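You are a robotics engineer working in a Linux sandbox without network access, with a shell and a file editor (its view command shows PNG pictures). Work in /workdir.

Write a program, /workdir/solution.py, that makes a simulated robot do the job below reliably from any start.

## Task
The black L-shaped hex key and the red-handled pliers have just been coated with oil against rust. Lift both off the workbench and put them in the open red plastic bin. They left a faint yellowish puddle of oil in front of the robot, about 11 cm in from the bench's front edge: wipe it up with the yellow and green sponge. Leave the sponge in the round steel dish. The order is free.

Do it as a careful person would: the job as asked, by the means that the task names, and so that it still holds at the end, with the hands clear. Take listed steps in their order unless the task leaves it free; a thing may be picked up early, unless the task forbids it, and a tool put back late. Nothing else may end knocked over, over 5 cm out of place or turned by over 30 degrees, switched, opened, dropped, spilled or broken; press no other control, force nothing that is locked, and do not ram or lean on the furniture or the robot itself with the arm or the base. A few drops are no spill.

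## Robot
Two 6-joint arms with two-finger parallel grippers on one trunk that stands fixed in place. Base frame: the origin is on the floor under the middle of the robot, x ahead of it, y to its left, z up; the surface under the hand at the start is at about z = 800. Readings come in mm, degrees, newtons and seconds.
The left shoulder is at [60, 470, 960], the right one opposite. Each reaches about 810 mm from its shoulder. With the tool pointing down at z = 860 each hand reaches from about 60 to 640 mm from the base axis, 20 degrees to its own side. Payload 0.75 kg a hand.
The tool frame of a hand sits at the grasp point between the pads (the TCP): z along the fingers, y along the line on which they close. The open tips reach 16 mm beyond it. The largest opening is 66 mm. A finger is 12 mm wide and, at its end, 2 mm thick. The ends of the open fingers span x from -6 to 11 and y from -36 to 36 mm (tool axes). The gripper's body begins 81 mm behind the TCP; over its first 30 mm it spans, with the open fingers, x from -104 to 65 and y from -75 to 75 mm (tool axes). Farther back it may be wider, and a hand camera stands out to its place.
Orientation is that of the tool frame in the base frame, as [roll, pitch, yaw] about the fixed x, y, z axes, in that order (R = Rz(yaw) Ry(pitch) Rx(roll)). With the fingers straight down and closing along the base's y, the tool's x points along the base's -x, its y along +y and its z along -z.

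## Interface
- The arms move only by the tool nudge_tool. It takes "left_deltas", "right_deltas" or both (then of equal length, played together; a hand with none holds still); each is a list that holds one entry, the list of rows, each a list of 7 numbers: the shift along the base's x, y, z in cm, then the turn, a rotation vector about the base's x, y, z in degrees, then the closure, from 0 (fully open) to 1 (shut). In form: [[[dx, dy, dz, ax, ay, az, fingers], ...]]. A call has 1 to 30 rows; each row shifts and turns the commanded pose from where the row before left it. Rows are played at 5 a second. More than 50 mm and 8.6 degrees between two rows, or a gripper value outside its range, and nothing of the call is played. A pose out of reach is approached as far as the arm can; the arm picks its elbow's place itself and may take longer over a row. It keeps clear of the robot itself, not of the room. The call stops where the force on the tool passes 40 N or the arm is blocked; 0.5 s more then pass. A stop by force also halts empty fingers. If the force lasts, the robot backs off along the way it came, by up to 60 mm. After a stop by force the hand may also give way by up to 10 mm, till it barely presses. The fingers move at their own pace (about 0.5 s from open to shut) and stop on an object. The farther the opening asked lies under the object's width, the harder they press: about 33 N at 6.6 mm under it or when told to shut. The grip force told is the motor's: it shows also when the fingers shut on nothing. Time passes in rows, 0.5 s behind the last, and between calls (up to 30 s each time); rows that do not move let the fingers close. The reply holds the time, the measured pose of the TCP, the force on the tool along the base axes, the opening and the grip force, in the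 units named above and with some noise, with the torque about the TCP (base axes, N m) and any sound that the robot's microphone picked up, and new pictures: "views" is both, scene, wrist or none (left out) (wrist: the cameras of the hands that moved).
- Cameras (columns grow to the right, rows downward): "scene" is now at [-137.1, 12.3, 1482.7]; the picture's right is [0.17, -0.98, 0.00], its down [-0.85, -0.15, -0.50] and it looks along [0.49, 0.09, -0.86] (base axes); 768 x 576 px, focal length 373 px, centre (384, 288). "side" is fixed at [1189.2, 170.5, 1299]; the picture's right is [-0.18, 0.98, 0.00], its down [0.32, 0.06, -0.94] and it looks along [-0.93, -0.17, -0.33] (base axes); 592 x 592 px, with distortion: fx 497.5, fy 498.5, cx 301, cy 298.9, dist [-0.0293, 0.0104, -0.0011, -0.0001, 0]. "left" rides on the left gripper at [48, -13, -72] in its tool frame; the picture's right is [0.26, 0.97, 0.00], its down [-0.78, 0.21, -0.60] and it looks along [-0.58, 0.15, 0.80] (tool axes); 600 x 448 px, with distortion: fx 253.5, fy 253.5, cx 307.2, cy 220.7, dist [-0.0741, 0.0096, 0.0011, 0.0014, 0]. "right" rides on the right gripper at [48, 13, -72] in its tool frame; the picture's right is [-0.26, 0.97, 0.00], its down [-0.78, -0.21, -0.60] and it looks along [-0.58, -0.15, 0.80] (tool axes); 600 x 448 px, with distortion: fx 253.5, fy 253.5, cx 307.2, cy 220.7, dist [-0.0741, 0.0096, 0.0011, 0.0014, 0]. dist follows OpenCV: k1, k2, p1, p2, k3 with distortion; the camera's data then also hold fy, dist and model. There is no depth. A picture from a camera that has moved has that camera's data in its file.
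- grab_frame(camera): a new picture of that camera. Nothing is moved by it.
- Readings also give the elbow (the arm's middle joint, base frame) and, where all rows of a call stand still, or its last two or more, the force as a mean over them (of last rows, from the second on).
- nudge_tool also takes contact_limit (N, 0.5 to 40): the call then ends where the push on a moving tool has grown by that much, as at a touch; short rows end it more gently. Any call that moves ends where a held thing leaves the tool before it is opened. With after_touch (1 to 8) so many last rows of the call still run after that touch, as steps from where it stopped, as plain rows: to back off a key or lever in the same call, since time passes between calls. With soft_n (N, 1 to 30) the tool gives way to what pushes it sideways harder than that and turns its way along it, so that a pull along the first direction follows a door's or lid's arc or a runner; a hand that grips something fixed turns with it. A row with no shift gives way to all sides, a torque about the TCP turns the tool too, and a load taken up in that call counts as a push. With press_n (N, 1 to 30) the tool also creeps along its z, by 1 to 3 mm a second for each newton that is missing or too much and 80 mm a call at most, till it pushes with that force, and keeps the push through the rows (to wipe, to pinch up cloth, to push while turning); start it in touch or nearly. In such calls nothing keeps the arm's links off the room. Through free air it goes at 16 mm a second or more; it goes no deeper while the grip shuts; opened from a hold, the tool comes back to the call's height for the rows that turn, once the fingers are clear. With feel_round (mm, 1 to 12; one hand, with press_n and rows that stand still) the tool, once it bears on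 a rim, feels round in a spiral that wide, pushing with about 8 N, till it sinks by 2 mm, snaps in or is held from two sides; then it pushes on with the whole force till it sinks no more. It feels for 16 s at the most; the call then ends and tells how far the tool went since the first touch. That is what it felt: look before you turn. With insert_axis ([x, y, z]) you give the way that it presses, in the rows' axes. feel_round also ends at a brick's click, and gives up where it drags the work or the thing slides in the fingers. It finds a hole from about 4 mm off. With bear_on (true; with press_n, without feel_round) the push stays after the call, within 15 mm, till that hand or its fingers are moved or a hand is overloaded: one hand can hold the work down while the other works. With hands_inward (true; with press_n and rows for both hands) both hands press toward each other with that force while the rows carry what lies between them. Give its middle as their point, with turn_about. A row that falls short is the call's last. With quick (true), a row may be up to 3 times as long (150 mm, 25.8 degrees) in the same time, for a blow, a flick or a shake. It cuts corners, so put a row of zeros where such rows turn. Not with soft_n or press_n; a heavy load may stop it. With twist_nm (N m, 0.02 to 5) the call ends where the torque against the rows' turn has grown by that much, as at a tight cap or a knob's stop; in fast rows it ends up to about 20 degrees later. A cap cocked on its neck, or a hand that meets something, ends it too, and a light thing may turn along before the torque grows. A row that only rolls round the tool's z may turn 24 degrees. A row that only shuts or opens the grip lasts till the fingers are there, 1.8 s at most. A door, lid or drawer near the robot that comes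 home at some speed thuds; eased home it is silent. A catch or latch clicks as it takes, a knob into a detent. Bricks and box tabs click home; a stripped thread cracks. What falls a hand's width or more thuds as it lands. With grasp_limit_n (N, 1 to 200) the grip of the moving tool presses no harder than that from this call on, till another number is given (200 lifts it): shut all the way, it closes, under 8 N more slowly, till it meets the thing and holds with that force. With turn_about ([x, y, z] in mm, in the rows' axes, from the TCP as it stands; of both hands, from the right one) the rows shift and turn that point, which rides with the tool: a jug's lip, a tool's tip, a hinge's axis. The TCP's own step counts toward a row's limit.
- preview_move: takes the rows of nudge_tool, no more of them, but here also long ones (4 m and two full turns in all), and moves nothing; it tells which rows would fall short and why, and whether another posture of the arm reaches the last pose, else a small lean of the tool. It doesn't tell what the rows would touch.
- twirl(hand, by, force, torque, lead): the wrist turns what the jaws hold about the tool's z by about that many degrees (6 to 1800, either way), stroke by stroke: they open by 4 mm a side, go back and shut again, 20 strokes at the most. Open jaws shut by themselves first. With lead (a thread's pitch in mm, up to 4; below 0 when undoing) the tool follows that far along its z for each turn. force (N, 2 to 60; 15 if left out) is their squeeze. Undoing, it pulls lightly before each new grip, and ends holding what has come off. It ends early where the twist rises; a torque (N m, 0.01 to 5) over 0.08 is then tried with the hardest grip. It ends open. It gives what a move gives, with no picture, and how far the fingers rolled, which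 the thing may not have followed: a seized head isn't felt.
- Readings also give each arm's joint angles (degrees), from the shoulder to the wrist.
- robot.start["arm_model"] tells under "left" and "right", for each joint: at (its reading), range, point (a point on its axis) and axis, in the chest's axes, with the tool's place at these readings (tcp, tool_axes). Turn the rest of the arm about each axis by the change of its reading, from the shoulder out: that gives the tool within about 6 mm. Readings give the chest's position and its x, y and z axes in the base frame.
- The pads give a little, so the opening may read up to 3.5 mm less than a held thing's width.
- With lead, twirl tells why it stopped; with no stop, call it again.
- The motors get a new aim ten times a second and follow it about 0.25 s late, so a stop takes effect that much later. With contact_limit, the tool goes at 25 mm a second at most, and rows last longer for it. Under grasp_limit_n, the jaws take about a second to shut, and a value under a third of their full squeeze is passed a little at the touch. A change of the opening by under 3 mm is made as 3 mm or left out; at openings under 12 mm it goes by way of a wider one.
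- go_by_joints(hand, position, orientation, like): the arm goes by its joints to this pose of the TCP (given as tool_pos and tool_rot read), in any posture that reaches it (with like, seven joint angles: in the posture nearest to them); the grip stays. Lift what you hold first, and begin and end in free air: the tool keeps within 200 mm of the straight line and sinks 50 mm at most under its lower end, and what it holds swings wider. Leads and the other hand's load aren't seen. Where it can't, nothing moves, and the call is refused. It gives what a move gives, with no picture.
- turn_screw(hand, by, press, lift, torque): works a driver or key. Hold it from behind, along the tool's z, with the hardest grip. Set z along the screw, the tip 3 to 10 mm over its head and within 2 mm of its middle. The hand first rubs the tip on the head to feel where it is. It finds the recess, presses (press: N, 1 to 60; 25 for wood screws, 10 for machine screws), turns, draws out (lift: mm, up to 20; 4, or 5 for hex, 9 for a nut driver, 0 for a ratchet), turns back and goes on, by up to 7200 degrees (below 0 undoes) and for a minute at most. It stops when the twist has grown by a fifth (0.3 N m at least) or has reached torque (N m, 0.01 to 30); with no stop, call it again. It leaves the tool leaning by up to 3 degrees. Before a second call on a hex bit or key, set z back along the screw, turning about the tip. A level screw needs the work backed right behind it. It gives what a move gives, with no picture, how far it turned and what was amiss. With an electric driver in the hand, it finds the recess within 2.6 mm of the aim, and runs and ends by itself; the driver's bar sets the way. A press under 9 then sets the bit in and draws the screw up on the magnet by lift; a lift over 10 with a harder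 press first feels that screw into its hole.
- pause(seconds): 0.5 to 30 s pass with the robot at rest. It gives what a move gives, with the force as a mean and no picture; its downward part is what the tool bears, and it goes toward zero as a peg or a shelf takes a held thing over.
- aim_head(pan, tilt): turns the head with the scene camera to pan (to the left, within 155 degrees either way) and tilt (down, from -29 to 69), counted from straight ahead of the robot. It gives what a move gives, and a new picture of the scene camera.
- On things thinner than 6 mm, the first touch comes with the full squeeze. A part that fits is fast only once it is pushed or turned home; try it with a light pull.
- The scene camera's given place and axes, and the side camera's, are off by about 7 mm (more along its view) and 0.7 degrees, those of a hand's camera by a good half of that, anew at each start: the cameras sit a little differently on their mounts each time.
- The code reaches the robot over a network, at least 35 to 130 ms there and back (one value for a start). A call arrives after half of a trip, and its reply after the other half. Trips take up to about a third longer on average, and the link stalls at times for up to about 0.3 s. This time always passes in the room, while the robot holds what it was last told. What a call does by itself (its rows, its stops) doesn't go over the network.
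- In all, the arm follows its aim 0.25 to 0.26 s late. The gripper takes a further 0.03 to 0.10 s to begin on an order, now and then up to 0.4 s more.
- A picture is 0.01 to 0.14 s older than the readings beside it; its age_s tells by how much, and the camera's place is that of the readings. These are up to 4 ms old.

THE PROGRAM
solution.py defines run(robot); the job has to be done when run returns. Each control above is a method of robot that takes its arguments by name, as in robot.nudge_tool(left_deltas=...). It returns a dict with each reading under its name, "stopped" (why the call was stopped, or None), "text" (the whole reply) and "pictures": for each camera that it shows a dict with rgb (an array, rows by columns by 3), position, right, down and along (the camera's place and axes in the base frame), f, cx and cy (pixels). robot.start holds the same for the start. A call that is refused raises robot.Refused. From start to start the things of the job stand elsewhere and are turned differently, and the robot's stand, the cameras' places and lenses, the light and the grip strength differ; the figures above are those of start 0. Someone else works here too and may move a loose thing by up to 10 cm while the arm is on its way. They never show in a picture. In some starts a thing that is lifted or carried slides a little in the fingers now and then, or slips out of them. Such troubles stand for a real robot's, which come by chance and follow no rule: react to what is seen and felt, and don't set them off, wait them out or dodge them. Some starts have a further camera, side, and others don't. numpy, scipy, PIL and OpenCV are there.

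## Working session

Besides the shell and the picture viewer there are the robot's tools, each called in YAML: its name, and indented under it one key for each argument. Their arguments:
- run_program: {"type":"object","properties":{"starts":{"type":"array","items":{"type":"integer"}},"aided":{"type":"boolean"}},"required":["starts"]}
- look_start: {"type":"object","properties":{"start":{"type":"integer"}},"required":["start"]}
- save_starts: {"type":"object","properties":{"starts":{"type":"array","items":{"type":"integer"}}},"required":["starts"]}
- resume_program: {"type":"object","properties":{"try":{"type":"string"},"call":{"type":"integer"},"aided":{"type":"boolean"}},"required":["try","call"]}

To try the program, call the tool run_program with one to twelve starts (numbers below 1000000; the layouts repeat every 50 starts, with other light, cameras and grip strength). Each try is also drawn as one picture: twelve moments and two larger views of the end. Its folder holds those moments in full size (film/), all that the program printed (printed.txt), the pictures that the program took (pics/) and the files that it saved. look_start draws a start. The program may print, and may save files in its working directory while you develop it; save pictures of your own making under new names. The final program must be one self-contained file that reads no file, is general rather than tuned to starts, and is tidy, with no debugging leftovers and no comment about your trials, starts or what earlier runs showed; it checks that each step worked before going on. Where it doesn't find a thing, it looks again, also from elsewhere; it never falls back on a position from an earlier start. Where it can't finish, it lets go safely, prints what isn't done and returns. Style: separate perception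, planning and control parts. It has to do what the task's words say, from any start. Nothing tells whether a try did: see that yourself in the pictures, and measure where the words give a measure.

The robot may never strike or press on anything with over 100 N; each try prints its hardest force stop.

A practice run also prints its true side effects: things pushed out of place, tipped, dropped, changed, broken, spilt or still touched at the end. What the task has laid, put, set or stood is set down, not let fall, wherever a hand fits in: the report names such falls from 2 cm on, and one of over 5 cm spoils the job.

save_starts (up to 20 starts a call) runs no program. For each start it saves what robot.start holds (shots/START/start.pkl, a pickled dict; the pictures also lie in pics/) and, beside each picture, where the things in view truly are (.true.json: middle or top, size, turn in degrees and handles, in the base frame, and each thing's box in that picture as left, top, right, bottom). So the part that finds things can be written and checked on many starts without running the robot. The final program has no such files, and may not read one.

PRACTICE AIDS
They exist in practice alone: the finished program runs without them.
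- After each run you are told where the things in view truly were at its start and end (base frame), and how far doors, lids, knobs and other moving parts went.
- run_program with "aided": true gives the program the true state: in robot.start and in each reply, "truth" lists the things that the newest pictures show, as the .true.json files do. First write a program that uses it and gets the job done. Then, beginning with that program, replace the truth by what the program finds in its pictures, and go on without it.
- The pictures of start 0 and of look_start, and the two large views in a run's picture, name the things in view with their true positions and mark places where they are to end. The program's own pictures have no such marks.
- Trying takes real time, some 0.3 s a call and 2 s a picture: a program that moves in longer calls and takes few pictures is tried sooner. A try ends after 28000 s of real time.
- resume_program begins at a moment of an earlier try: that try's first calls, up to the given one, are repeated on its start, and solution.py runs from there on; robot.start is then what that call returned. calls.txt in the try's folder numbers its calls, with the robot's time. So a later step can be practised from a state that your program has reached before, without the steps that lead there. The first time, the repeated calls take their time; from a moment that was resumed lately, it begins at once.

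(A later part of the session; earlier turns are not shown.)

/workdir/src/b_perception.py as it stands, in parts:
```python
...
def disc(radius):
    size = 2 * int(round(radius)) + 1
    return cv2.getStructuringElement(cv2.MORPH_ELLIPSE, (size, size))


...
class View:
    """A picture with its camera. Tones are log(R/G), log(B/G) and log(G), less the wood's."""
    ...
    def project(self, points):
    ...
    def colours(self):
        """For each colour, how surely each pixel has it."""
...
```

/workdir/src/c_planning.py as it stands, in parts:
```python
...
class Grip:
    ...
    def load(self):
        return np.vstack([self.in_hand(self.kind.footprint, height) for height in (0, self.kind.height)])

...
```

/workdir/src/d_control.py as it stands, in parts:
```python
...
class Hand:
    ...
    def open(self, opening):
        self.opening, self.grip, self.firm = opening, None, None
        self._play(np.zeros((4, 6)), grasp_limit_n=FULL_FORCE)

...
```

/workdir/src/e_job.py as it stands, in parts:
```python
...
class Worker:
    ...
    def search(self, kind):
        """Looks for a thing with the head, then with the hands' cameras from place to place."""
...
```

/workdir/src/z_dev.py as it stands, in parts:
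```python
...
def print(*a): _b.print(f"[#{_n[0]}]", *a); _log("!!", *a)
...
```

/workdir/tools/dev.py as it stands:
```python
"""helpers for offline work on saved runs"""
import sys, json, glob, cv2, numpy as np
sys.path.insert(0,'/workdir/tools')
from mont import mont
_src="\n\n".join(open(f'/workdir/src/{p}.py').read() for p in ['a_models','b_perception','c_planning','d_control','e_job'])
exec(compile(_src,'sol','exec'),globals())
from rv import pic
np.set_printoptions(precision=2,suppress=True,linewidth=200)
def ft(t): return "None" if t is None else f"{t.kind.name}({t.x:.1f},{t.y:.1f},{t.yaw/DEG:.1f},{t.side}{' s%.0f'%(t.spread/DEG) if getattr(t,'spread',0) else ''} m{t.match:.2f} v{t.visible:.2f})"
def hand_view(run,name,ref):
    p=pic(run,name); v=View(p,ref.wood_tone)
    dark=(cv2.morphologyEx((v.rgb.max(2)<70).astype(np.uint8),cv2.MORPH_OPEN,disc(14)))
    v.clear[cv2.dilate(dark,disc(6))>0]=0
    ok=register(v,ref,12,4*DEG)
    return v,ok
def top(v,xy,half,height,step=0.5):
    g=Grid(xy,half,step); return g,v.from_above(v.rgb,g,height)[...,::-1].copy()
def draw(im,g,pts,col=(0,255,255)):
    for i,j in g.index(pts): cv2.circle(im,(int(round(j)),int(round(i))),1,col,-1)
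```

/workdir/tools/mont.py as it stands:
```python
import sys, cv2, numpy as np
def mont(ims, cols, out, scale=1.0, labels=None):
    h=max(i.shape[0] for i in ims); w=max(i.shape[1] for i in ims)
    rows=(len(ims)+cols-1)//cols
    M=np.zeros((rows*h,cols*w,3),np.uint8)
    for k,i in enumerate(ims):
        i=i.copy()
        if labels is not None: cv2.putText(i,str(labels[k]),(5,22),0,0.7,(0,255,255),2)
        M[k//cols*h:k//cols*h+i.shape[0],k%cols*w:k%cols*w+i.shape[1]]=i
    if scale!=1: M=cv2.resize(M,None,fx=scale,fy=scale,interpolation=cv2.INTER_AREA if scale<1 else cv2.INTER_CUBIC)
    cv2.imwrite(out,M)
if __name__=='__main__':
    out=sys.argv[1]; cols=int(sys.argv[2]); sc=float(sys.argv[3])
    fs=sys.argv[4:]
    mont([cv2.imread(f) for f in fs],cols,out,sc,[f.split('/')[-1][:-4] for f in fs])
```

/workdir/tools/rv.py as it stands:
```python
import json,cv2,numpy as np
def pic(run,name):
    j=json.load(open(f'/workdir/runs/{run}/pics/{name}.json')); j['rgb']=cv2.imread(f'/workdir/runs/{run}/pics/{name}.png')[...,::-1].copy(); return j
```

```bash
cd /workdir && cat > tools/lifts.py <<'E'
import sys,re,numpy as np
for run in sys.argv[1:]:
    L=open(f'runs/{run}/log.txt').read().splitlines()
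    for i,l in enumerate(L):
        if 'RELEASE' in l:
            print(run,l.strip())
            out=[];z0=None
            for k in range(i+1,min(i+40,len(L))):
                m=re.search(r'goal \[(.*?)\] \[(.*?)\] err \[(.*?)\] \[(.*?)\]',L[k])
                if m:
                    g,a,e,ea=[np.array(x.split(),float) for x in m.groups()]
                    p=g+e
                    if z0 is None: z0=g[2]-12; g0=g
                    if abs(g[0]-g0[0])>0.2: break
                    out.append(f"{p[2]-z0:.1f}:({e[0]:.1f},{e[1]:.1f})")
            print('    ',g0[:2],' '.join(out))
E
python3 tools/lifts.py 018_start10 018_start12 018_start2 018_start25 018_start3 018_start24
```

```text
018_start10 RELEASE hex key z 805.0 load low 799 high 818
     [323.5 138.5] -0.5:(-4.3,7.0) 3.8:(-4.5,4.6) 14.8:(0.9,-1.7) 26.8:(0.4,-0.7) 38.8:(0.6,-1.1) 51.4:(0.2,-0.5) 62.9:(-0.4,0.4) 171.2:(4.2,-4.9)
018_start10 RELEASE pliers z 801.0 load low 801 high 818
     [332.7 -43.5] 0.9:(-1.6,-2.5) 3.3:(-1.5,-3.3) 11.8:(-0.2,-0.9) 23.9:(0.9,0.8) 34.2:(0.5,-0.0) 47.3:(-0.1,1.2) 59.3:(0.1,1.1) 190.1:(3.6,5.2)
018_start10 RELEASE pliers z 832.4 load low 810 high 875
     [315.1 146.3] 2.8:(-4.1,5.9) 5.2:(-1.3,4.0) 17.0:(0.8,-1.2) 28.8:(0.6,-1.3) 143.4:(2.9,-4.7)
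018_start10 RELEASE sponge z 808.1 load low 799 high 831
     [440.1 -40.6] -0.8:(-2.5,-2.5) 0.9:(-2.7,-2.9) 6.8:(-0.8,-0.4) 20.8:(0.5,0.3) 33.4:(1.6,0.8)
018_start10 RELEASE sponge z 823.4 load low 814 high 847
     [ 477.9 -229.1] -0.2:(-3.8,-2.7) 4.3:(-2.9,-1.6) 13.0:(0.4,-0.1) 25.9:(1.6,0.3)
018_start12 RELEASE hex key z 809.1 load low 803 high 823
     [296.5 185.2] 0.4:(-4.0,5.6) 8.1:(-2.0,1.5) 19.2:(0.4,-1.3) 31.7:(0.9,-0.1) 43.4:(1.8,0.5) 55.8:(-1.4,-1.1) 165.3:(2.3,-3.1)
018_start12 RELEASE pliers z 800.3 load low 800 high 818
     [320.3 -57.2] 0.2:(-3.1,-4.3) 2.9:(-3.3,-3.7) 12.2:(-0.4,0.0) 25.7:(1.3,1.5) 36.8:(-0.1,-0.9) 48.8:(0.9,0.7) 60.6:(0.7,0.6) 186.0:(4.0,5.9)
018_start12 RELEASE pliers z 838.3 load low 816 high 880
     [288.8 151.7] 0.5:(-3.4,5.4) 6.2:(-1.7,3.6) 18.6:(1.0,-0.4) 32.3:(-0.6,-1.9) 135.8:(2.5,-3.8)
018_start12 RELEASE sponge z 832.9 load low 813 high 873
     [ 479.1 -250.6] 0.2:(-4.1,-2.3) 4.5:(-1.9,-0.8) 14.6:(0.3,0.2) 23.9:(0.1,0.4)
018_start12 RELEASE sponge z 833.1 load low 813 high 873
     [ 455.4 -263.9] -0.3:(-4.1,-2.2) 4.1:(-2.1,-1.0) 16.2:(1.1,0.4) 28.1:(0.5,0.5)
018_start2 RELEASE hex key z 815.1 load low 790 high 829
     [365.1 282.2] 0.0:(-6.0,2.9) 11.3:(-0.0,1.0) 22.2:(0.9,-0.1) 34.6:(0.2,-0.2) 46.3:(0.1,-0.5) 58.5:(0.8,0.5) 161.9:(3.7,-3.1)
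018_start2 RELEASE pliers z 790.6 load low 789 high 806
     [293.7  51.8] -0.1:(-0.7,-0.3) 1.1:(2.0,-6.6) 7.7:(2.3,-3.0) 20.9:(0.8,1.6) 32.3:(0.0,1.6) 43.9:(-1.1,0.9) 56.4:(-0.4,0.2) 67.8:(0.0,0.9) 80.4:(-0.2,0.7) 200.5:(2.5,5.3)
018_start2 RELEASE pliers z 839.1 load low 808 high 879
     [352.9 275. ] 1.0:(-4.1,2.8) 11.6:(-1.4,0.6) 23.3:(0.4,-1.0) 136.6:(4.2,-1.3)
018_start2 RELEASE sponge z 809.1 load low 800 high 832
     [ 378.2 -261.5] 0.9:(-5.2,-4.3) 9.0:(-3.0,-2.3) 20.0:(0.2,0.5) 32.5:(0.1,0.2)
018_start2 RELEASE sponge z 833.0 load low 813 high 873
     [ 564.2 -295. ] -0.6:(-4.2,-1.9) 2.3:(-2.0,-1.4) 12.1:(-0.6,-0.2) 25.5:(2.0,0.5)
018_start25 RELEASE hex key z 822.8 load low 798 high 836
     [477.6 335.9] 1.0:(-3.6,2.0) 2.7:(-3.7,3.3) 14.3:(0.2,0.2) 26.2:(0.3,-0.0) 37.7:(0.3,0.3) 152.7:(6.2,-1.8)
018_start25 RELEASE pliers z 810.2 load low 807 high 826
     [382.1  33.7] 0.4:(-1.0,-0.8) 0.6:(-4.2,-4.0) 4.6:(-1.2,-1.9) 14.3:(-0.2,-0.1) 26.8:(0.1,1.4) 40.7:(0.7,3.1) 52.5:(-0.6,-0.5) 179.3:(4.0,4.7)
018_start25 RELEASE pliers z 841.7 load low 809 high 895
     [491.6 306.3] 0.3:(-4.9,2.7) 3.5:(-2.3,1.5) 17.0:(1.4,-0.1) 27.4:(0.7,0.1) 133.8:(5.4,-3.1)
018_start25 RELEASE sponge z 809.5 load low 800 high 833
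     [398.8 -39.9] 0.6:(-2.8,-3.6) 4.6:(-0.3,-0.6) 12.2:(0.9,0.8) 24.4:(0.5,0.5)
018_start25 RELEASE sponge z 809.2 load low 800 high 832
     [401.1 -20.2] -0.8:(-3.1,-3.4) 0.6:(-2.6,-3.8) 8.6:(-1.0,0.1) 20.5:(0.5,1.0) 32.1:(0.7,0.8)
018_start25 RELEASE sponge z 807.7 load low 798 high 831
     [399.7  -0.9] -0.1:(-1.9,-2.4) 0.8:(-2.7,-3.9) 9.1:(-0.8,0.0) 19.6:(0.3,1.4) 32.8:(0.1,-0.0) 44.4:(0.5,0.2) 55.9:(1.0,0.8) 121.5:(2.5,2.4)
018_start25 RELEASE sponge z 810.3 load low 801 high 833
     [400.1 -20.6] -1.1:(-2.4,-3.3) 1.3:(-1.1,-4.3) 7.8:(0.3,-0.7) 21.9:(1.6,2.3) 32.6:(-1.2,-0.4)
018_start25 RELEASE sponge z 823.1 load low 814 high 846
     [ 569.1 -286. ] 0.2:(-3.3,-1.5) 4.7:(-2.5,-1.1) 6.7:(-1.5,-0.8) 18.2:(0.8,-1.1) 29.6:(-0.0,-0.1) 38.7:(-0.1,-0.1) 51.2:(0.6,0.4) 127.4:(4.9,1.9)
018_start3 RELEASE hex key z 843.3 load low 806 high 878
     [363.   49.4] -0.8:(-1.3,-4.2) 9.3:(-0.4,-0.2) 13.3:(-0.8,-0.4) 19.5:(0.9,0.1) 127.4:(2.8,5.8)
018_start3 RELEASE pliers z 855.3 load low 808 high 906
     [381.9  82.9] -0.2:(-1.1,-1.9) 10.3:(-1.6,-1.1) 104.8:(2.2,3.7)
018_start3 RELEASE sponge z 808.8 load low 799 high 832
     [ 479.3 -119. ] 0.3:(-3.3,-2.7) 1.3:(-3.4,-3.0) 5.7:(-1.2,-1.6) 18.6:(1.9,0.8) 30.9:(2.1,0.7)
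018_start3 RELEASE sponge z 809.4 load low 800 high 833
     [ 480.6 -117.3] -0.8:(-0.6,-3.3) 3.0:(-1.8,-2.2) 3.8:(-2.2,-1.4) 13.4:(-0.4,0.9) 27.2:(0.6,-0.1)
018_start3 RELEASE sponge z 812.6 load low 803 high 836
     [ 483.1 -117.7] -0.7:(-5.3,-2.7) -0.1:(-5.0,-3.7) 2.0:(-3.1,-1.5) 13.8:(1.7,1.5) 25.3:(0.8,1.7)
018_start24 RELEASE hex key z 807.1 load low 803 high 813
     [319.6 -70.1] 0.0:(-1.8,-3.3) 3.7:(-2.8,-3.5) 15.4:(0.3,-0.3) 27.6:(0.5,0.4) 39.4:(0.8,0.3) 51.8:(0.5,-0.2) 62.8:(-0.0,0.4) 178.8:(4.1,3.7)
018_start24 RELEASE hex key z 807.4 load low 804 high 817
     [386.9 158.8] 0.7:(-4.2,5.3) 3.8:(-2.5,1.8) 15.3:(0.7,-1.1) 26.8:(0.5,-0.2) 38.8:(0.4,-0.6) 50.5:(0.2,-0.4) 62.0:(-1.1,-1.4) 168.9:(3.7,-3.8)
018_start24 RELEASE pliers z 802.2 load low 801 high 819
     [345.5 -86.2] 1.1:(-1.0,-2.6) 4.4:(-0.6,-2.9) 14.6:(0.2,-0.8) 27.4:(1.0,0.5) 36.7:(0.4,-0.3) 49.0:(0.5,0.9) 61.1:(-0.1,0.3) 183.2:(2.6,5.9)
018_start24 RELEASE pliers z 834.3 load low 802 high 887
     [376.8 153.9] 2.2:(-3.4,2.7) 4.8:(-2.2,1.1) 15.7:(0.0,-0.9) 27.5:(0.7,-0.7) 141.1:(3.8,-4.3)
018_start24 RELEASE sponge z 809.4 load low 800 high 833
     [ 540.2 -160. ] -1.3:(-3.8,-2.4) 3.6:(-2.1,-1.2) 9.8:(0.1,0.8) 20.0:(-0.3,0.2) 31.3:(0.1,-0.3) 42.4:(0.9,-0.3) 55.3:(0.5,-0.6) 116.8:(3.5,1.9)
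018_start24 RELEASE sponge z 809.8 load low 800 high 833
     [ 539.7 -160.1] -1.0:(-3.3,-2.6) 0.1:(-3.6,-1.5) 7.8:(-0.4,0.5) 19.0:(0.4,0.5) 31.5:(1.0,-0.0)
018_start24 RELEASE sponge z 810.1 load low 801 high 833
     [ 539.2 -160.9] -0.9:(-3.2,-2.1) 0.2:(-2.8,-1.6) 9.4:(-0.3,0.3) 21.3:(1.7,0.6) 34.1:(-0.0,0.3)
018_start24 RELEASE sponge z 810.2 load low 801 high 834
     [ 539.  -159.3] -0.7:(-2.8,-2.3) 1.4:(-3.3,-2.8) 8.3:(-0.3,-0.7) 20.1:(1.4,0.7) 32.4:(0.8,0.3)
018_start24 RELEASE sponge z 814.0 load low 805 high 837
     [ 539.3 -159.1] -1.4:(-4.1,-3.7) 1.6:(-2.2,-2.4) 9.2:(0.0,-0.2) 18.6:(0.2,-0.3) 31.5:(1.3,0.4)
018_start24 RELEASE sponge z 832.9 load low 813 high 873
     [ 509.6 -317.4] 0.9:(-3.3,-1.9) 4.0:(-2.1,-0.2) 16.2:(0.8,-0.3) 28.8:(1.0,0.0)
```

```bash
cd /workdir && for r in 018_start10 018_start12 018_start2 018_start25 018_start3 018_start24; do echo == $r; grep -E "RELEASE sponge|sponge area|track sponge|^!!|^PUT.*sponge|^WIPE|^TAKE.*sponge" runs/$r/log.txt | sed -e 's/track sponge.*->/T/' | awk 'f||/TAKE/{f=1;print}' | cut -c1-110 | head -42; done | head -150
```

```text
== 018_start10
TAKE right sponge at (0, 0) turn 180 lean -16 roll 0 open 66 cost 3.8 [ 320.5 -193.9  809. ] [333.3  -7.2 -14.
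  T sponge0(321.0,-193.6,153.4,1 m0.88 v0.73)
  T sponge0(319.5,-192.3,153.1,1 m0.98 v0.71)
  T sponge0(319.1,-192.1,153.0,1 m0.97 v0.91)
  T sponge0(319.2,-192.8,152.7,1 m0.95 v0.96)
WIPE right cost 2.5 [491.9 -46.4 809. ] [345.   -4.1 -15.5] [[[492.0, -46.0], [478.0, -98.0]], [[471.0, -33.0]
!! Looking again: the sponge slid in the fingers.
PUT right sponge cost 0.0 [440. -40. 809.] [390.    8.  -13.9]
  RELEASE sponge z 808.1 load low 799 high 831
  sponge area 75324
  sponge area 47956
TAKE right sponge at (0, 0) turn 180 lean -16 roll 0 open 66 cost 3.8 [440.4 -40.7 809. ] [ 30.    8.  -13.9]
  T sponge0(439.9,-39.2,-145.1,1 m0.81 v0.96)
  T sponge0(437.7,-38.9,-146.3,1 m0.98 v0.84)
  T sponge0(437.8,-38.9,-145.0,1 m0.94 v0.92)
  T sponge0(437.3,-42.4,-143.4,1 m0.89 v0.97)
WIPE right cost 2.5 [491.9 -46.4 809. ] [345.   -4.1 -15.5] [[[492.0, -46.0], [478.0, -98.0]], [[471.0, -33.0]
PUT right sponge cost 0.5 [ 477.1 -230.   823. ] [300.  -13.9  -8. ]
  RELEASE sponge z 823.4 load low 814 high 847
  sponge area 74882
  sponge area 53599
  T sponge0(477.4,-231.3,119.8,1 m0.94 v0.87)
  T sponge0(479.2,-233.3,118.8,1 m0.75 v1.00)
!! Done.
== 018_start12
TAKE right sponge at (0, 0) turn 180 lean -8 roll 0 open 66 cost 2.0 [ 335.5 -207.2  809. ] [365.2   0.7  -8. 
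  T sponge0(335.3,-206.9,185.5,1 m0.85 v0.91)
  T sponge0(333.1,-206.7,185.0,1 m0.93 v1.00)
  T sponge0(332.6,-206.8,185.1,1 m0.92 v1.00)
  T sponge0(332.2,-203.6,184.9,1 m0.89 v1.00)
  sponge area 76936
  sponge area 41893
!! Looking again: the fingers missed the sponge.
TAKE right sponge at (0, 0) turn 180 lean -8 roll 0 open 66 cost 2.0 [ 332.2 -203.6  809. ] [364.9   0.7  -8. 
  T sponge2(337.5,-207.2,184.8,1 m0.86 v0.89)
!! Looking again: something on the bench has moved.
TAKE right sponge at (0, 0) turn 180 lean -8 roll 0 open 54 cost 3.1 [ 337.5 -207.2  820. ] [364.8   0.7  -8. 
  T sponge2(336.9,-207.3,184.6,1 m0.85 v0.86)
  T sponge2(334.4,-206.4,183.8,1 m0.89 v1.00)
  T sponge2(334.6,-206.7,183.9,1 m0.90 v1.00)
  T sponge2(334.4,-207.1,183.8,1 m0.89 v1.00)
WIPE right cost 2.9 [452.8 -17.4 820. ] [390.    4.   -6.9] [[[453.0, -17.0], [518.0, -130.0]], [[428.0, -23.0
PUT right sponge cost 0.0 [ 478.7 -250.2  834. ] [285.   -7.7  -2.1]
  RELEASE sponge z 832.9 load low 813 high 873
  sponge area 41706
  sponge area 28092
  T sponge2(480.3,-255.3,107.8,1 m0.74 v1.00)
  T sponge2(483.5,-255.3,106.6,1 m0.74 v1.00)
TAKE right sponge at (0, 0) turn 0 lean -8 roll 0 open 54 cost 13.9 [ 480.3 -255.3  834. ] [107.8   7.6   2.4]
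  T sponge2(483.1,-255.4,105.8,1 m0.75 v0.89)
  T sponge2(479.9,-251.8,107.8,1 m0.56 v1.00)
  T sponge2(480.6,-253.2,108.2,1 m0.54 v1.00)
  T sponge2(480.3,-252.1,108.2,1 m0.56 v1.00)
WIPE right cost 13.7 [ 450.2 -124.6  820. ] [75.   7.7 -2.1] [[[450.0, -125.0], [412.0, -114.0]], [[547.0, -13
PUT right sponge cost 0.0 [ 478.7 -250.2  834. ] [ 0.  0. -8.]
!! Looking again: something on the bench has moved.
PUT right sponge cost 0.0 [ 457.2 -261.8  834. ] [ 0.  0. -8.]
  RELEASE sponge z 833.1 load low 813 high 873
  sponge area 52719
  sponge area 32047
  T sponge2(452.6,-260.4,1.8,1 m0.75 v0.99)
  T sponge2(455.2,-260.5,1.1,1 m0.62 v1.00)
!! Done.
== 018_start2
TAKE right sponge at (0, 0) turn 0 lean 0 roll 0 open 66 cost 0.2 [ 378.4 -258.   809. ] [35.9  0.   0. ]
  T sponge0(378.6,-258.1,36.0,1 m0.79 v0.83)
  T sponge0(377.3,-256.9,36.9,1 m0.96 v1.00)
  T sponge0(377.3,-257.0,36.8,1 m0.96 v1.00)
  T sponge0(377.2,-257.4,37.0,1 m0.96 v1.00)
!! Looking again: the sponge slid in the fingers.
PUT right sponge cost 0.0 [ 380. -260.  809.] [0. 0. 0.]
  RELEASE sponge z 809.1 load low 800 high 832
  sponge area 61407
  sponge area 29412
TAKE right sponge at (0, 0) turn 0 lean 0 roll 0 open 66 cost 0.2 [ 380.8 -258.9  809. ] [0.1 0.  0. ]
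  T sponge2(382.5,-252.3,355.8,1 m0.63 v0.89)
!! Looking again: something on the bench has moved.
TAKE right sponge at (0, 0) turn 0 lean -8 roll 0 open 54 cost 1.6 [ 382.5 -252.3  820. ] [355.8  -0.6  -8. ]
  T sponge2(381.8,-252.7,355.6,1 m0.61 v0.83)
  T sponge2(380.3,-249.1,359.7,1 m0.88 v1.00)
  T sponge2(380.3,-249.6,359.8,1 m0.89 v1.00)
  T sponge2(380.2,-249.9,359.3,1 m0.89 v1.00)
WIPE right cost 1.4 [ 329.  -189.4  820. ] [330.   -4.   -6.9] [[[329.0, -189.0], [411.0, -48.0]], [[353.0, -2
PUT right sponge cost 0.0 [ 564.2 -294.7  834. ] [ 0.  0. -8.]
  RELEASE sponge z 833.0 load low 813 high 873
  sponge area 41477
  sponge area 28545
  T sponge2(562.2,-293.0,-1.4,1 m0.72 v1.00)
  T sponge2(563.4,-293.4,-4.0,1 m0.49 v1.00)
!! Done.
== 018_start25
TAKE right sponge at (0, 0) turn 180 lean -8 roll 0 open 66 cost 1.3 [ 405.5 -287.   809. ] [330.   -4.   -6.9
  T sponge0(405.8,-287.7,149.3,1 m0.88 v0.97)
  T sponge0(403.1,-286.3,148.7,1 m0.93 v1.00)
  T sponge0(403.3,-286.5,148.0,1 m0.93 v1.00)
  T sponge0(403.3,-287.4,148.2,1 m0.96 v1.00)
WIPE right cost 0.6 [425.5  11.1 809. ] [390.    4.   -6.9] [[[426.0, 11.0], [502.0, -122.0]], [[389.0, 17.0],
!! Looking again: the sponge slid in the fingers.
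PUT right sponge cost 0.2 [400. -40. 809.] [435.    7.7  -2.1]
  RELEASE sponge z 809.5 load low 800 high 833
  sponge area 67375
  sponge area 46796
TAKE right sponge at (0, 0) turn 180 lean -8 roll 0 open 66 cost 1.4 [399.7 -38.6 809. ] [75.2  7.7 -2. ]
  T sponge0(399.7,-38.6,-104.8,1 m1.00 v1.00)
  T sponge0(394.8,-25.9,-105.6,1 m0.39 v1.00)
!! Looking again: the sponge lies elsewhere.
TAKE right sponge at (0, 0) turn 180 lean -16 roll 0 open 66 cost 1.4 [394.8 -25.9 809. ] [74.4 15.4 -4.3]
  T sponge0(394.8,-25.9,-105.6,1 m0.39 v1.00)
  T sponge0(396.0,0.8,-106.3,1 m0.38 v1.00)
!! Looking again: the sponge lies elsewhere.
TAKE right sponge at (0, 0) turn 180 lean -16 roll 0 open 66 cost 1.4 [396.    0.8 809. ] [73.7 15.4 -4.5]
  T sponge0(351.6,7.3,-107.5,1 m0.81 v1.00)
!! Looking again: something on the bench has moved.
TAKE right sponge at (0, 0) turn 180 lean -16 roll 0 open 66 cost 1.4 [351.6   7.3 809. ] [72.5 15.3 -4.8]
  T sponge0(347.7,4.7,-107.6,1 m0.66 v0.62)
  T sponge0(346.2,4.5,-108.8,1 m0.96 v0.88)
  T sponge0(345.6,4.0,-109.1,1 m0.95 v0.94)
  T sponge0(347.3,2.9,-108.6,1 m0.95 v1.00)
WIPE right cost 0.1 [402.6  22.  809. ] [405.   11.3 -11.3] [[[403.0, 22.0], [526.0, -101.0]], [[381.0, 0.0], 
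!! Looking again: the sponge slid in the fingers.
PUT right sponge cost 0.1 [400. -20. 809.] [435.   15.5  -4.1]
  RELEASE sponge z 809.2 load low 800 high 832
  sponge area 64218
  sponge area 45273
TAKE right sponge at (0, 0) turn 180 lean -16 roll 0 open 66 cost 1.4 [400.7 -19.6 809. ] [74.9 15.4 -4.2]
  T sponge0(381.0,-18.2,-97.2,1 m0.86 v0.97)
!! Looking again: something on the bench has moved.
TAKE right sponge at (0, 0) turn 180 lean -16 roll 0 open 66 cost 1.4 [381.  -18.2 809. ] [82.8 15.9 -2. ]
  T sponge0(381.0,-18.2,-95.5,1 m0.87 v0.77)
  T sponge0(379.2,-18.8,-95.7,1 m0.97 v0.89)
  T sponge0(379.3,-19.6,-94.7,1 m0.96 v0.95)
  T sponge0(378.5,-19.3,-96.1,1 m0.95 v0.99)
WIPE right cost 0.1 [402.6  22.  809. ] [405.   11.3 -11.3] [[[403.0, 22.0], [526.0, -101.0]], [[381.0, 0.0], 
== 018_start3
TAKE right sponge at (0, 0) turn 180 lean 16 roll 0 open 66 cost 4.5 [ 408.2 -347.4  809. ] [282.8  15.6   3.5
  T sponge0(408.2,-347.1,103.7,1 m0.79 v0.98)
  T sponge0(407.8,-345.7,102.5,1 m0.93 v1.00)
  T sponge0(408.6,-345.0,103.4,1 m0.93 v1.00)
  T sponge0(408.8,-344.6,103.7,1 m0.93 v1.00)
WIPE right cost 3.2 [480.  -90.6 809. ] [315.   11.3  11.3] [[[480.0, -91.0], [365.0, -206.0]], [[426.0, -91.0
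!! Looking again: the sponge slid in the fingers.
PUT right sponge cost 0.1 [ 480. -120.  809.] [285.   15.5   4.1]
  RELEASE sponge z 808.8 load low 799 high 832
  sponge area 81238
  sponge area 42782
TAKE right sponge at (0, 0) turn 180 lean 16 roll 0 open 66 cost 4.5 [ 478.9 -118.5  809. ] [285.   15.5   4.1
  T sponge0(458.6,-135.6,96.3,1 m0.83 v1.00)
!! Looking again: something on the bench has moved.
TAKE right sponge at (0, 0) turn 180 lean 16 roll 0 open 66 cost 4.6 [ 458.6 -135.6  809. ] [276.3  15.9   1.7
```

```bash
cd /workdir && grep -n "STOP" runs/018_start*/log.txt | cut -c1-260; grep -n "RELEASE hex key" runs/018_start2/log.txt | head -1; n=$(grep -n "STOP" runs/018_start2/log.txt | head -1 | cut -d: -f1); sed -n "$((n-16)),$((n+10))p" runs/018_start2/log.txt | cut -c1-200
```

```text
runs/018_start12/log.txt:202:    #94 t130 right 6 rows [0. 0. 0.]  -> w 0.0 g 23.8 F [-1.0, 0.2, -1.1] STOP stopped in row 1 (right hand): the held thing left the tool; the commanded pose is now the measured one 
runs/018_start2/log.txt:199:    #93 t145 right 2 rows [-0.5 -1.1 12. ]  -> w 0.0 g 20.8 F [-3.1, -3.8, -0.8] STOP stopped in row 2 (right hand): the held thing left the tool; the commanded pose is now the measured one 
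runs/018_start2/log.txt:200:    #94 t146 right 6 rows [0. 0. 0.]  -> w 0.0 g 20.4 F [-2.8, -4.3, -1.6] STOP stopped in row 1 (right hand): the held thing left the tool; the commanded pose is now the measured one 
runs/018_start2/log.txt:503:    #227 t340 left 2 rows [ -1.    0.2 -12.4]  -> w 50.6 g 25.8 F [0.6, 0.5, 3.8] STOP stopped in row 2 (left hand): the force on the tool passed its limit at 42 N (the readings are from after the  
runs/018_start2/log.txt:771:    #351 t541 right 23 rows [ 0.2 -0.4  0. ] {'press_n': 3, 'insert_axis': [0, 0, -1]} -> w 21.4 g 8.6 F [8.2, 13.2, 2.6] STOP stopped in row 6 (right hand): the force on the tool passed its limit at 40 N (the readings are from afte
runs/018_start2/log.txt:776:    #354 t550 right 25 rows [ 20.  -22.3  -0. ] {'press_n': 3, 'insert_axis': [0, 0, -1]} -> w 20.9 g 8.6 F [7.7, 11.4, 4.1] STOP stopped in row 6 (right hand): the force on the tool passed its limit at 40 N (the readings are from a
runs/018_start2/log.txt:781:    #357 t560 right 25 rows [ 19.9 -23.   -0. ] {'press_n': 3, 'insert_axis': [0, 0, -1]} -> w 21.2 g 8.1 F [11.3, 12.0, 3.3] STOP stopped in row 7 (right hand): the force on the tool passed its limit at 40 N (the readings are from 
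runs/018_start25/log.txt:311:    #140 t198 left 2 rows [-1.   1.1 12. ]  -> w 0.0 g 25.7 F [0.6, 0.6, -0.1] STOP stopped in row 2 (left hand): the held thing left the tool; the commanded pose is now the measured one 
124:  RELEASE hex key z 815.1 load low 790 high 829
    #85 t135 right 4 rows [0. 0. 0.] {'grasp_limit_n': 200.0} -> w 49.7 g 26.1 F [-2.0, -1.5, 5.0]  
    #86 t136 right 2 rows [ 0.  0. 12.]  -> w 49.7 g 26.6 F [0.8, 1.1, -3.0]  
      goal [429.3 -82.5 811.4] [86.6  8.  -0.6] err [ -1.7  -3.1 -12.1] [ 0.2 -0.9  0.6]
    #87 t137 right 2 rows [ 1.6  2.9 12. ]  -> w 49.7 g 26.1 F [-3.3, -3.6, -8.7]  
      goal [429.3 -82.5 811.3] [86.6  8.  -0.6] err [ -3.7  -5.1 -11.6] [ 0.2 -1.4  1.2]
    #88 t138 right 2 rows [ 3.4  4.7 12.1]  -> w 49.7 g 25.9 F [-1.7, -0.4, -9.2]  
      goal [429.3 -82.5 811.7] [86.6  8.  -0.6] err [-1.5 -0.9 -5.1] [ 0.2 -0.4  0.8]
    #89 t139 right 2 rows [ 1.3  0.8 12. ]  -> w 49.7 g 25.8 F [-1.1, -1.5, -10.2]  
      goal [429.3 -82.5 818.7] [86.6  8.  -0.6] err [ 1.8  0.6 -0.9] [-0.2 -0.  -0.2]
PUT right pliers cost 18.5 [307.   13.9 800.7] [105.    7.7   2.1]
    #90 t141 right 2 rows [ 0.  0. 12.]  -> w 49.7 g 26.2 F [0.3, -0.5, -10.6]  
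      goal [431.2 -81.9 829.8] [86.4  8.  -0.8] err [0.3 0.3 0.3] [-0.  0.  0.]
    #91 t142 right 2 rows [-0.3 -0.3 12. ]  -> w 49.7 g 26.5 F [-1.1, -1.8, -10.9]  
      goal [431.2 -81.9 842.1] [86.4  8.  -0.8] err [ 0.6  0.8 -0.1] [0. 0. 0.]
    #92 t143 right 2 rows [-0.6 -0.8 12. ]  -> w 49.7 g 26.2 F [-1.2, -0.8, -12.0]  
      goal [431.2 -81.9 854. ] [86.4  8.  -0.8] err [0.5 1.1 0.3] [0.1 0.  0. ]
    #93 t145 right 2 rows [-0.5 -1.1 12. ]  -> w 0.0 g 20.8 F [-3.1, -3.8, -0.8] STOP stopped in row 2 (right hand): the held thing left the tool; the commanded pose is now the measured one 
    #94 t146 right 6 rows [0. 0. 0.]  -> w 0.0 g 20.4 F [-2.8, -4.3, -1.6] STOP stopped in row 1 (right hand): the held thing left the tool; the commanded pose is now the measured one 
!! Looking again: the pliers slipped out of the fingers.
SEARCH pliers
    #95 t148 right 6 rows [  0.    0.  112.6]  -> w 0.0 g 20.5 F [-1.5, -2.2, -8.5]  
      goal [432.8 -79.6 986. ] [86.5  8.6 -1.3] err [  1.1   2.1 -15.8] [ 0.3 -1.1  1.1]
    #96 t151 right 14 rows [-165.5 -302.6  109.6]  -> w 0.0 g 20.5 F [7.1, 5.6, 6.5]  
      goal [ 265. -380. 1080.] [25.  0.  0.] err [ 4.6  2.5 24.6] [ 0.3 -1.  -2.4]
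  track bin(353.9,281.2,251.6,1 m0.89 v1.00) -> bin(353.5,280.9,251.5,1 m0.89 v1.00)
  track sponge0(378.4,-258.0,35.9,1 m0.79 v1.00) -> sponge0(378.5,-258.1,35.6,1 m0.79 v1.00)
  track dish(564.2,-294.7,6.3,1 m0.80 v1.00) -> dish(564.3,-294.8,7.7,1 m0.80 v1.00)
```

```bash
cd /workdir && sed -n "478,515p" runs/018_start2/log.txt | cut -c1-200; cat tools/t_clutter.py tools/t_mask.py
```

```text
      goal [352.  275.5 981.7] [-108.4   -9.5    3.2] err [-0.3 -0.5 -0.8] [-0.3  0.2 -0.1]
    #216 t328 left 2 rows [  0.3   0.6 -15. ]  -> w 50.6 g 25.4 F [2.1, -1.3, 5.0]  
      goal [352.  275.5 965.9] [-108.4   -9.5    3.2] err [0.8 0.5 0.9] [ 0.2  0.  -0. ]
    #217 t329 left 2 rows [ -0.8  -0.4 -15. ]  -> w 50.6 g 26.4 F [2.9, -1.1, 5.1]  
      goal [352.  275.5 951.8] [-108.4   -9.5    3.2] err [0.2 0.8 0.1] [ 0.4  0.  -0.1]
    #218 t330 left 2 rows [ -0.2  -0.7 -15. ]  -> w 50.6 g 26.2 F [2.0, -1.5, 5.0]  
      goal [352.  275.5 936.9] [-108.4   -9.5    3.2] err [ 0.5  1.  -0.3] [-0.1  0.1 -0.2]
    #219 t331 left 2 rows [ -0.5  -0.9 -15. ]  -> w 50.6 g 26.1 F [2.9, -0.6, 4.1]  
      goal [352.  275.5 921.6] [-108.4   -9.5    3.2] err [-0.3 -0.9 -0.2] [-0.5  0.   0.2]
    #220 t332 left 2 rows [  0.2   0.9 -15. ]  -> w 50.6 g 25.9 F [2.1, -0.8, 4.0]  
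      goal [352.  275.5 906.4] [-108.4   -9.5    3.2] err [-1.  -0.6  0.8] [-0.  -0.1 -0.1]
    #221 t333 left 2 rows [  1.    0.6 -15. ]  -> w 50.6 g 25.9 F [1.3, -1.6, 5.0]  
      goal [352.  275.5 892.2] [-108.4   -9.5    3.2] err [-0.2 -1.   0.1] [-0.2 -0.1 -0. ]
    #222 t334 left 2 rows [  0.2   1.  -15. ]  -> w 50.6 g 25.9 F [1.7, -1.9, 5.1]  
      goal [352.  275.5 877.3] [-108.4   -9.5    3.2] err [-0.5  0.4  0.5] [ 0.1 -0.2  0.2]
    #223 t335 left 2 rows [  0.4  -0.4 -12.9]  -> w 50.6 g 25.8 F [3.6, -1.4, 4.4]  
      goal [352.  275.5 864.8] [-108.4   -9.5    3.2] err [ 1.   0.6 -1.3] [ 0.2 -0.   0.2]
  track bin(353.9,281.2,251.6,1 m0.89 v1.00) -> bin(355.1,282.5,251.5,1 m0.80 v0.43)
  track sponge0(378.4,-258.0,35.9,1 m0.79 v1.00) -> sponge0(378.7,-258.0,36.2,1 m0.79 v1.00)
  track dish(564.2,-294.7,6.3,1 m0.80 v1.00) -> dish(564.4,-294.6,6.5,1 m0.79 v1.00)
  survey #224 moved=False 
    #225 t338 left 2 rows [ -1.1  -0.5 -15. ]  -> w 50.6 g 26.0 F [2.6, -0.8, 4.2]  
      goal [352.  275.5 848.6] [-108.4   -9.5    3.2] err [0.4 0.8 0.4] [ 0.2 -0.1 -0.1]
    #226 t339 left 2 rows [ -0.4  -0.8 -15. ]  -> w 50.6 g 26.1 F [3.9, 2.0, 12.7]  
      goal [352.  275.5 834. ] [-108.4   -9.5    3.2] err [ 1.1 -0.2  3.3] [ 0.1  0.  -0.4]
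    #227 t340 left 2 rows [ -1.    0.2 -12.4]  -> w 50.6 g 25.8 F [0.6, 0.5, 3.8] STOP stopped in row 2 (left hand): the force on the tool passed its limit at 42 N (the readings are from after the  
    #228 t342 left 6 rows [0. 0. 0.]  -> w 50.6 g 26.6 F [1.1, 0.6, 2.3]  
      goal [352.  275.5 824.8] [-108.4   -9.5    3.2] err [ 1.6 -0.3 12.9] [ 0.3 -0.2 -0.7]
!! Looking again: the left arm was stopped: stopped in row 2 (left hand): the force on the tool passed its limit at 42 N (the readings are from after the stop); the commanded pose is now the measured 
PUT left pliers cost 12.2 [352.  275.5 837.8] [251.6  -9.5   3.2]
    #229 t343 left 2 rows [ 0.  0. 12.]  -> w 50.6 g 25.8 F [-1.5, 1.4, -12.0]  
      goal [353.7 275.2 849.7] [-108.1   -9.7    2.4] err [ -4.5   2.8 -10.6] [-0.1  0.7  1.2]
    #230 t344 left 2 rows [ 4.2 -2.6 12. ]  -> w 50.6 g 25.6 F [-1.2, 0.4, -12.4]  
      goal [353.7 275.2 851.2] [-108.1   -9.7    2.4] err [-0.6  0.3 -0.6] [-0.   0.1  0.4]
    #231 t345 left 2 rows [ 0.5 -0.3 12. ]  -> w 50.6 g 25.6 F [-0.8, 1.1, -11.4]  
      goal [353.7 275.2 862.6] [-108.1   -9.7    2.4] err [ 1.6 -0.6 -0.3] [ 0.2 -0.1 -0.4]
    #232 t347 left 8 rows [ -1.5   0.6 140.4]  -> w 50.6 g 26.5 F [1.0, -0.2, -10.4]  
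      goal [ 353.7  275.2 1002.6] [-108.1   -9.7    2.4] err [ 5.1 -2.6 -1.3] [-0.1  0.   0. ]
import sys; sys.path.insert(0,'tools')
from dev import *
import glob,re
ims=[]
for run in sys.argv[1:]:
    L=open(f'runs/{run}/log.txt').read()
    names=sorted(glob.glob(f'runs/{run}/pics/*_scene.png'))
    v=View(pic(run,names[3].split('/')[-1][:-4]))
    things=[find(v,k) for k in (BIN,SPONGE,DISH,PLIERS,KEY)]
    for t in things:
        if t: v.hide(t.solids(),3)
    e=front_edge(v); c=map_clutter(v,e)
    g=Grid((600,0),(250,450),1.0)
    im=v.from_above(v.rgb,g,0)[...,::-1].copy()
    cc=cv2.remap(c,*GROUND.index(g.points)[...,::-1].astype(np.float32).transpose(2,0,1),cv2.INTER_NEAREST)
    col=cv2.applyColorMap(np.clip(cc,0,255).astype(np.uint8),cv2.COLORMAP_JET); col[cc==0]=im[cc==0]//2
    for x in range(400,851,50):
        for a in (im,col): cv2.line(a,(0,x-350),(15,x-350),(255,255,255))
    out=np.hstack([im[::-1,::-1],col[::-1,::-1]]).copy()
    for x in range(400,851,50): cv2.putText(out,str(x),(905,850-x+4),0,0.4,(255,255,255))
    ims.append(out)
cv2.imwrite('view/m.png',np.vstack(ims))
import sys; sys.path.insert(0,'tools')
from dev import *
import glob
ims=[]
for run in sys.argv[1:]:
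    names=sorted(glob.glob(f'runs/{run}/pics/*_scene.png'))
    v=View(pic(run,names[3].split('/')[-1][:-4]))
    c=v.project(np.array([620.,-60,830])).astype(int)
    sl=np.s_[c[1]-90:c[1]+70,c[0]-130:c[0]+150]
    m=np.dstack([1-v.colours['wood'],v.colours['yellow'],(v.tones[...,2]>0.3)])*255
    ims.append(cv2.resize(np.hstack([v.rgb[sl][...,::-1],m[sl].astype(np.uint8)]),None,fx=1.7,fy=1.7,interpolation=cv2.INTER_NEAREST))
cv2.imwrite('view/m.png',np.vstack([np.hstack(ims[i:i+2]) for i in range(0,len(ims),2)]))
```

```bash
cd /workdir && python3 - <<'E'
import json,glob
for s in (12,24,3):
    f=sorted(glob.glob(f'shots/{s}/**/*scene.true.json',recursive=True))[0]
    d=json.load(open(f))
    d=d if isinstance(d,list) else d.get('things',d)
    print(s)
    for t in d: print('  ',t['name'],t.get('centre',t.get('top')),t.get('size'),t.get('yaw'))
E
python3 tools/t_mask.py 018_start12 018_start24 018_start3 018_start25
```

```text
12
   hex key [509.0, 100.0, 805.0] [41.0, 114.0, 9.0] 64.0
   parts bin [300.0, 151.0, 862.0] [150.0, 235.0, 125.0] 6.0
   pliers [406.0, -78.0, 808.0] [173.0, 40.0, 16.0] -173.0
   sponge [345.0, -206.0, 816.0] None None
   steel parts dish [490.0, -250.0, 821.0] [150.0, 146.0, 42.0] -90.0
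   new pump inlet nut [611.0, -107.0, 937.0] None None
24
   hex key [568.0, 55.0, 805.0] [41.0, 114.0, 9.0] -43.0
   parts bin [365.0, 147.0, 862.0] [150.0, 235.0, 125.0] 31.0
   pliers [467.0, -120.0, 808.0] [173.0, 40.0, 16.0] -173.0
   sponge [337.0, -327.0, 816.0] None None
   steel parts dish [501.0, -312.0, 821.0] [150.0, 146.0, 42.0] -158.0
   new pump inlet nut [661.0, -157.0, 937.0] None None
3
   hex key [547.0, -36.0, 805.0] [41.0, 114.0, 9.0] 121.0
   parts bin [372.0, 80.0, 862.0] [150.0, 235.0, 125.0] 1.0
   pliers [451.0, -138.0, 808.0] [173.0, 40.0, 16.0] 0.0
   sponge [400.0, -342.0, 816.0] None None
   steel parts dish [540.0, -300.0, 821.0] [150.0, 146.0, 42.0] -90.0
   right washer wheel [686.0, 386.0, 953.0] None None
   hose coupler [743.0, 646.0, 1169.0] [40.0, 39.0, 127.0] -135.0
   new pump inlet nut [661.0, -157.0, 937.0] None None
   dipstick [818.0, 436.0, 1101.0] [30.0, 30.0, 53.0] -124.0
   oil filler neck [830.0, 439.0, 1090.0] None None
   fuel tank [820.0, 528.0, 1192.0] None None
   pump bolt [646.0, 688.0, 806.0] [17.0, 17.0, 54.0] -138.0
```

View /workdir/view/m.png

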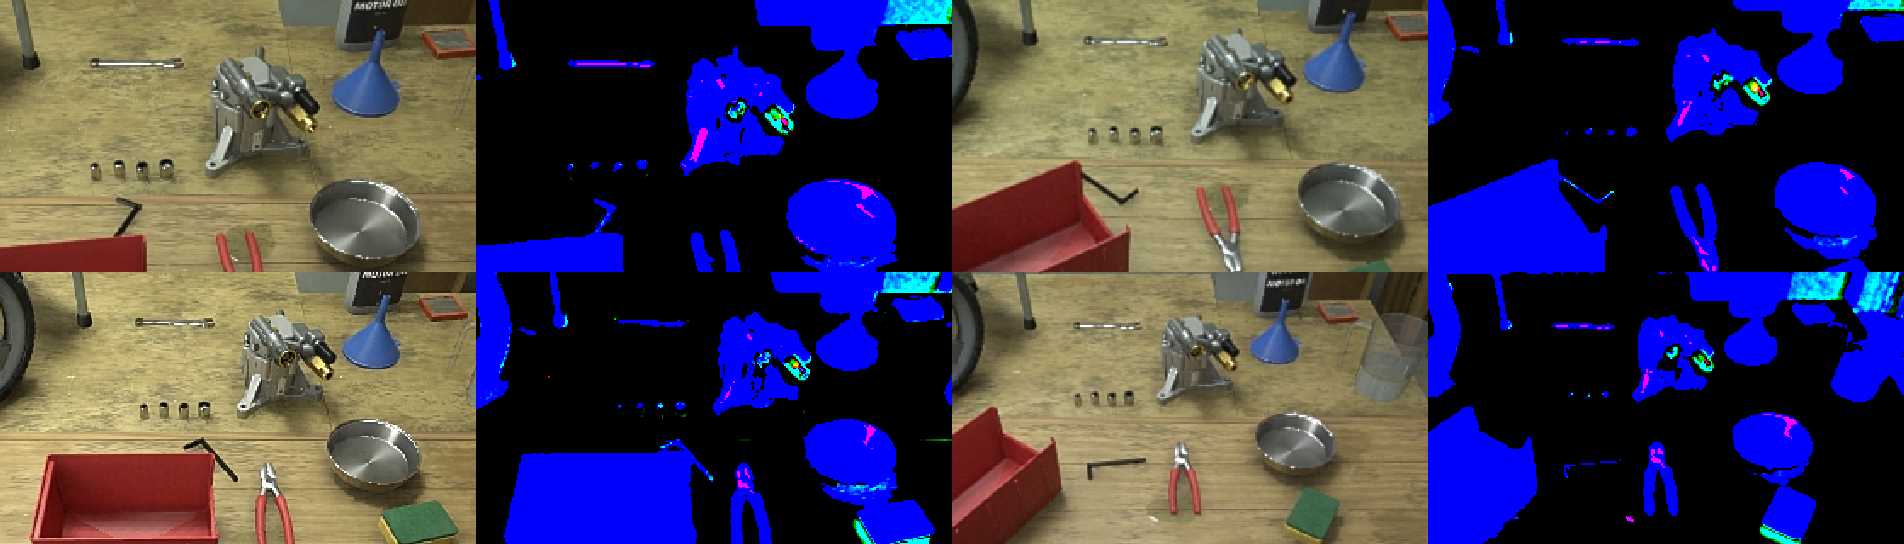

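```bash
cd /workdir && ls runs | tr '\n' ' '; cat > tools/t_mask.py <<'E'
import sys; sys.path.insert(0,'tools')
from dev import *
import glob
ims=[]
for run in sys.argv[1:]:
    names=sorted(glob.glob(f'runs/{run}/pics/*_scene.png'))
    v=View(pic(run,names[3].split('/')[-1][:-4]))
    c=v.project(np.array([520.,-60,830])).astype(int)
    sl=np.s_[c[1]-110:c[1]+130,c[0]-200:c[0]+200]
    light=v.tones[...,2]
    bh=cv2.morphologyEx(light,cv2.MORPH_BLACKHAT,disc(8))
    sp=cv2.morphologyEx((bh>0.45).astype(np.uint8),cv2.MORPH_OPEN,np.ones((3,3),np.uint8))
    m=np.dstack([1-v.colours['wood'],sp,np.clip(bh,0,1)*0])*255
    ims.append(cv2.resize(np.hstack([v.rgb[sl][...,::-1],m[sl].astype(np.uint8)]),None,fx=1.2,fy=1.2,interpolation=cv2.INTER_NEAREST))
cv2.imwrite('view/m.png',np.vstack([np.hstack(ims[i:i+2]) for i in range(0,len(ims),2)]))
E
python3 tools/t_mask.py 018_start12 018_start24 018_start3 018_start25 018_start2 018_start10
```

```text
003_start0 004_start0 005_start0 006_start1 006_start10 006_start11 006_start2 006_start3 006_start4 007_start2 008_start2 009_start1 009_start2 009_start3 009_start4 010_start10 010_start12 010_start2 010_start24 010_start25 010_start3 011_start2 012_start2 013_start12 013_start2 014_start12 014_start2 014_start25 014_start3 015_start2 016_start2 017_start24 018_start10 018_start12 018_start2 018_start24 018_start25 018_start3 019_start12 
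```

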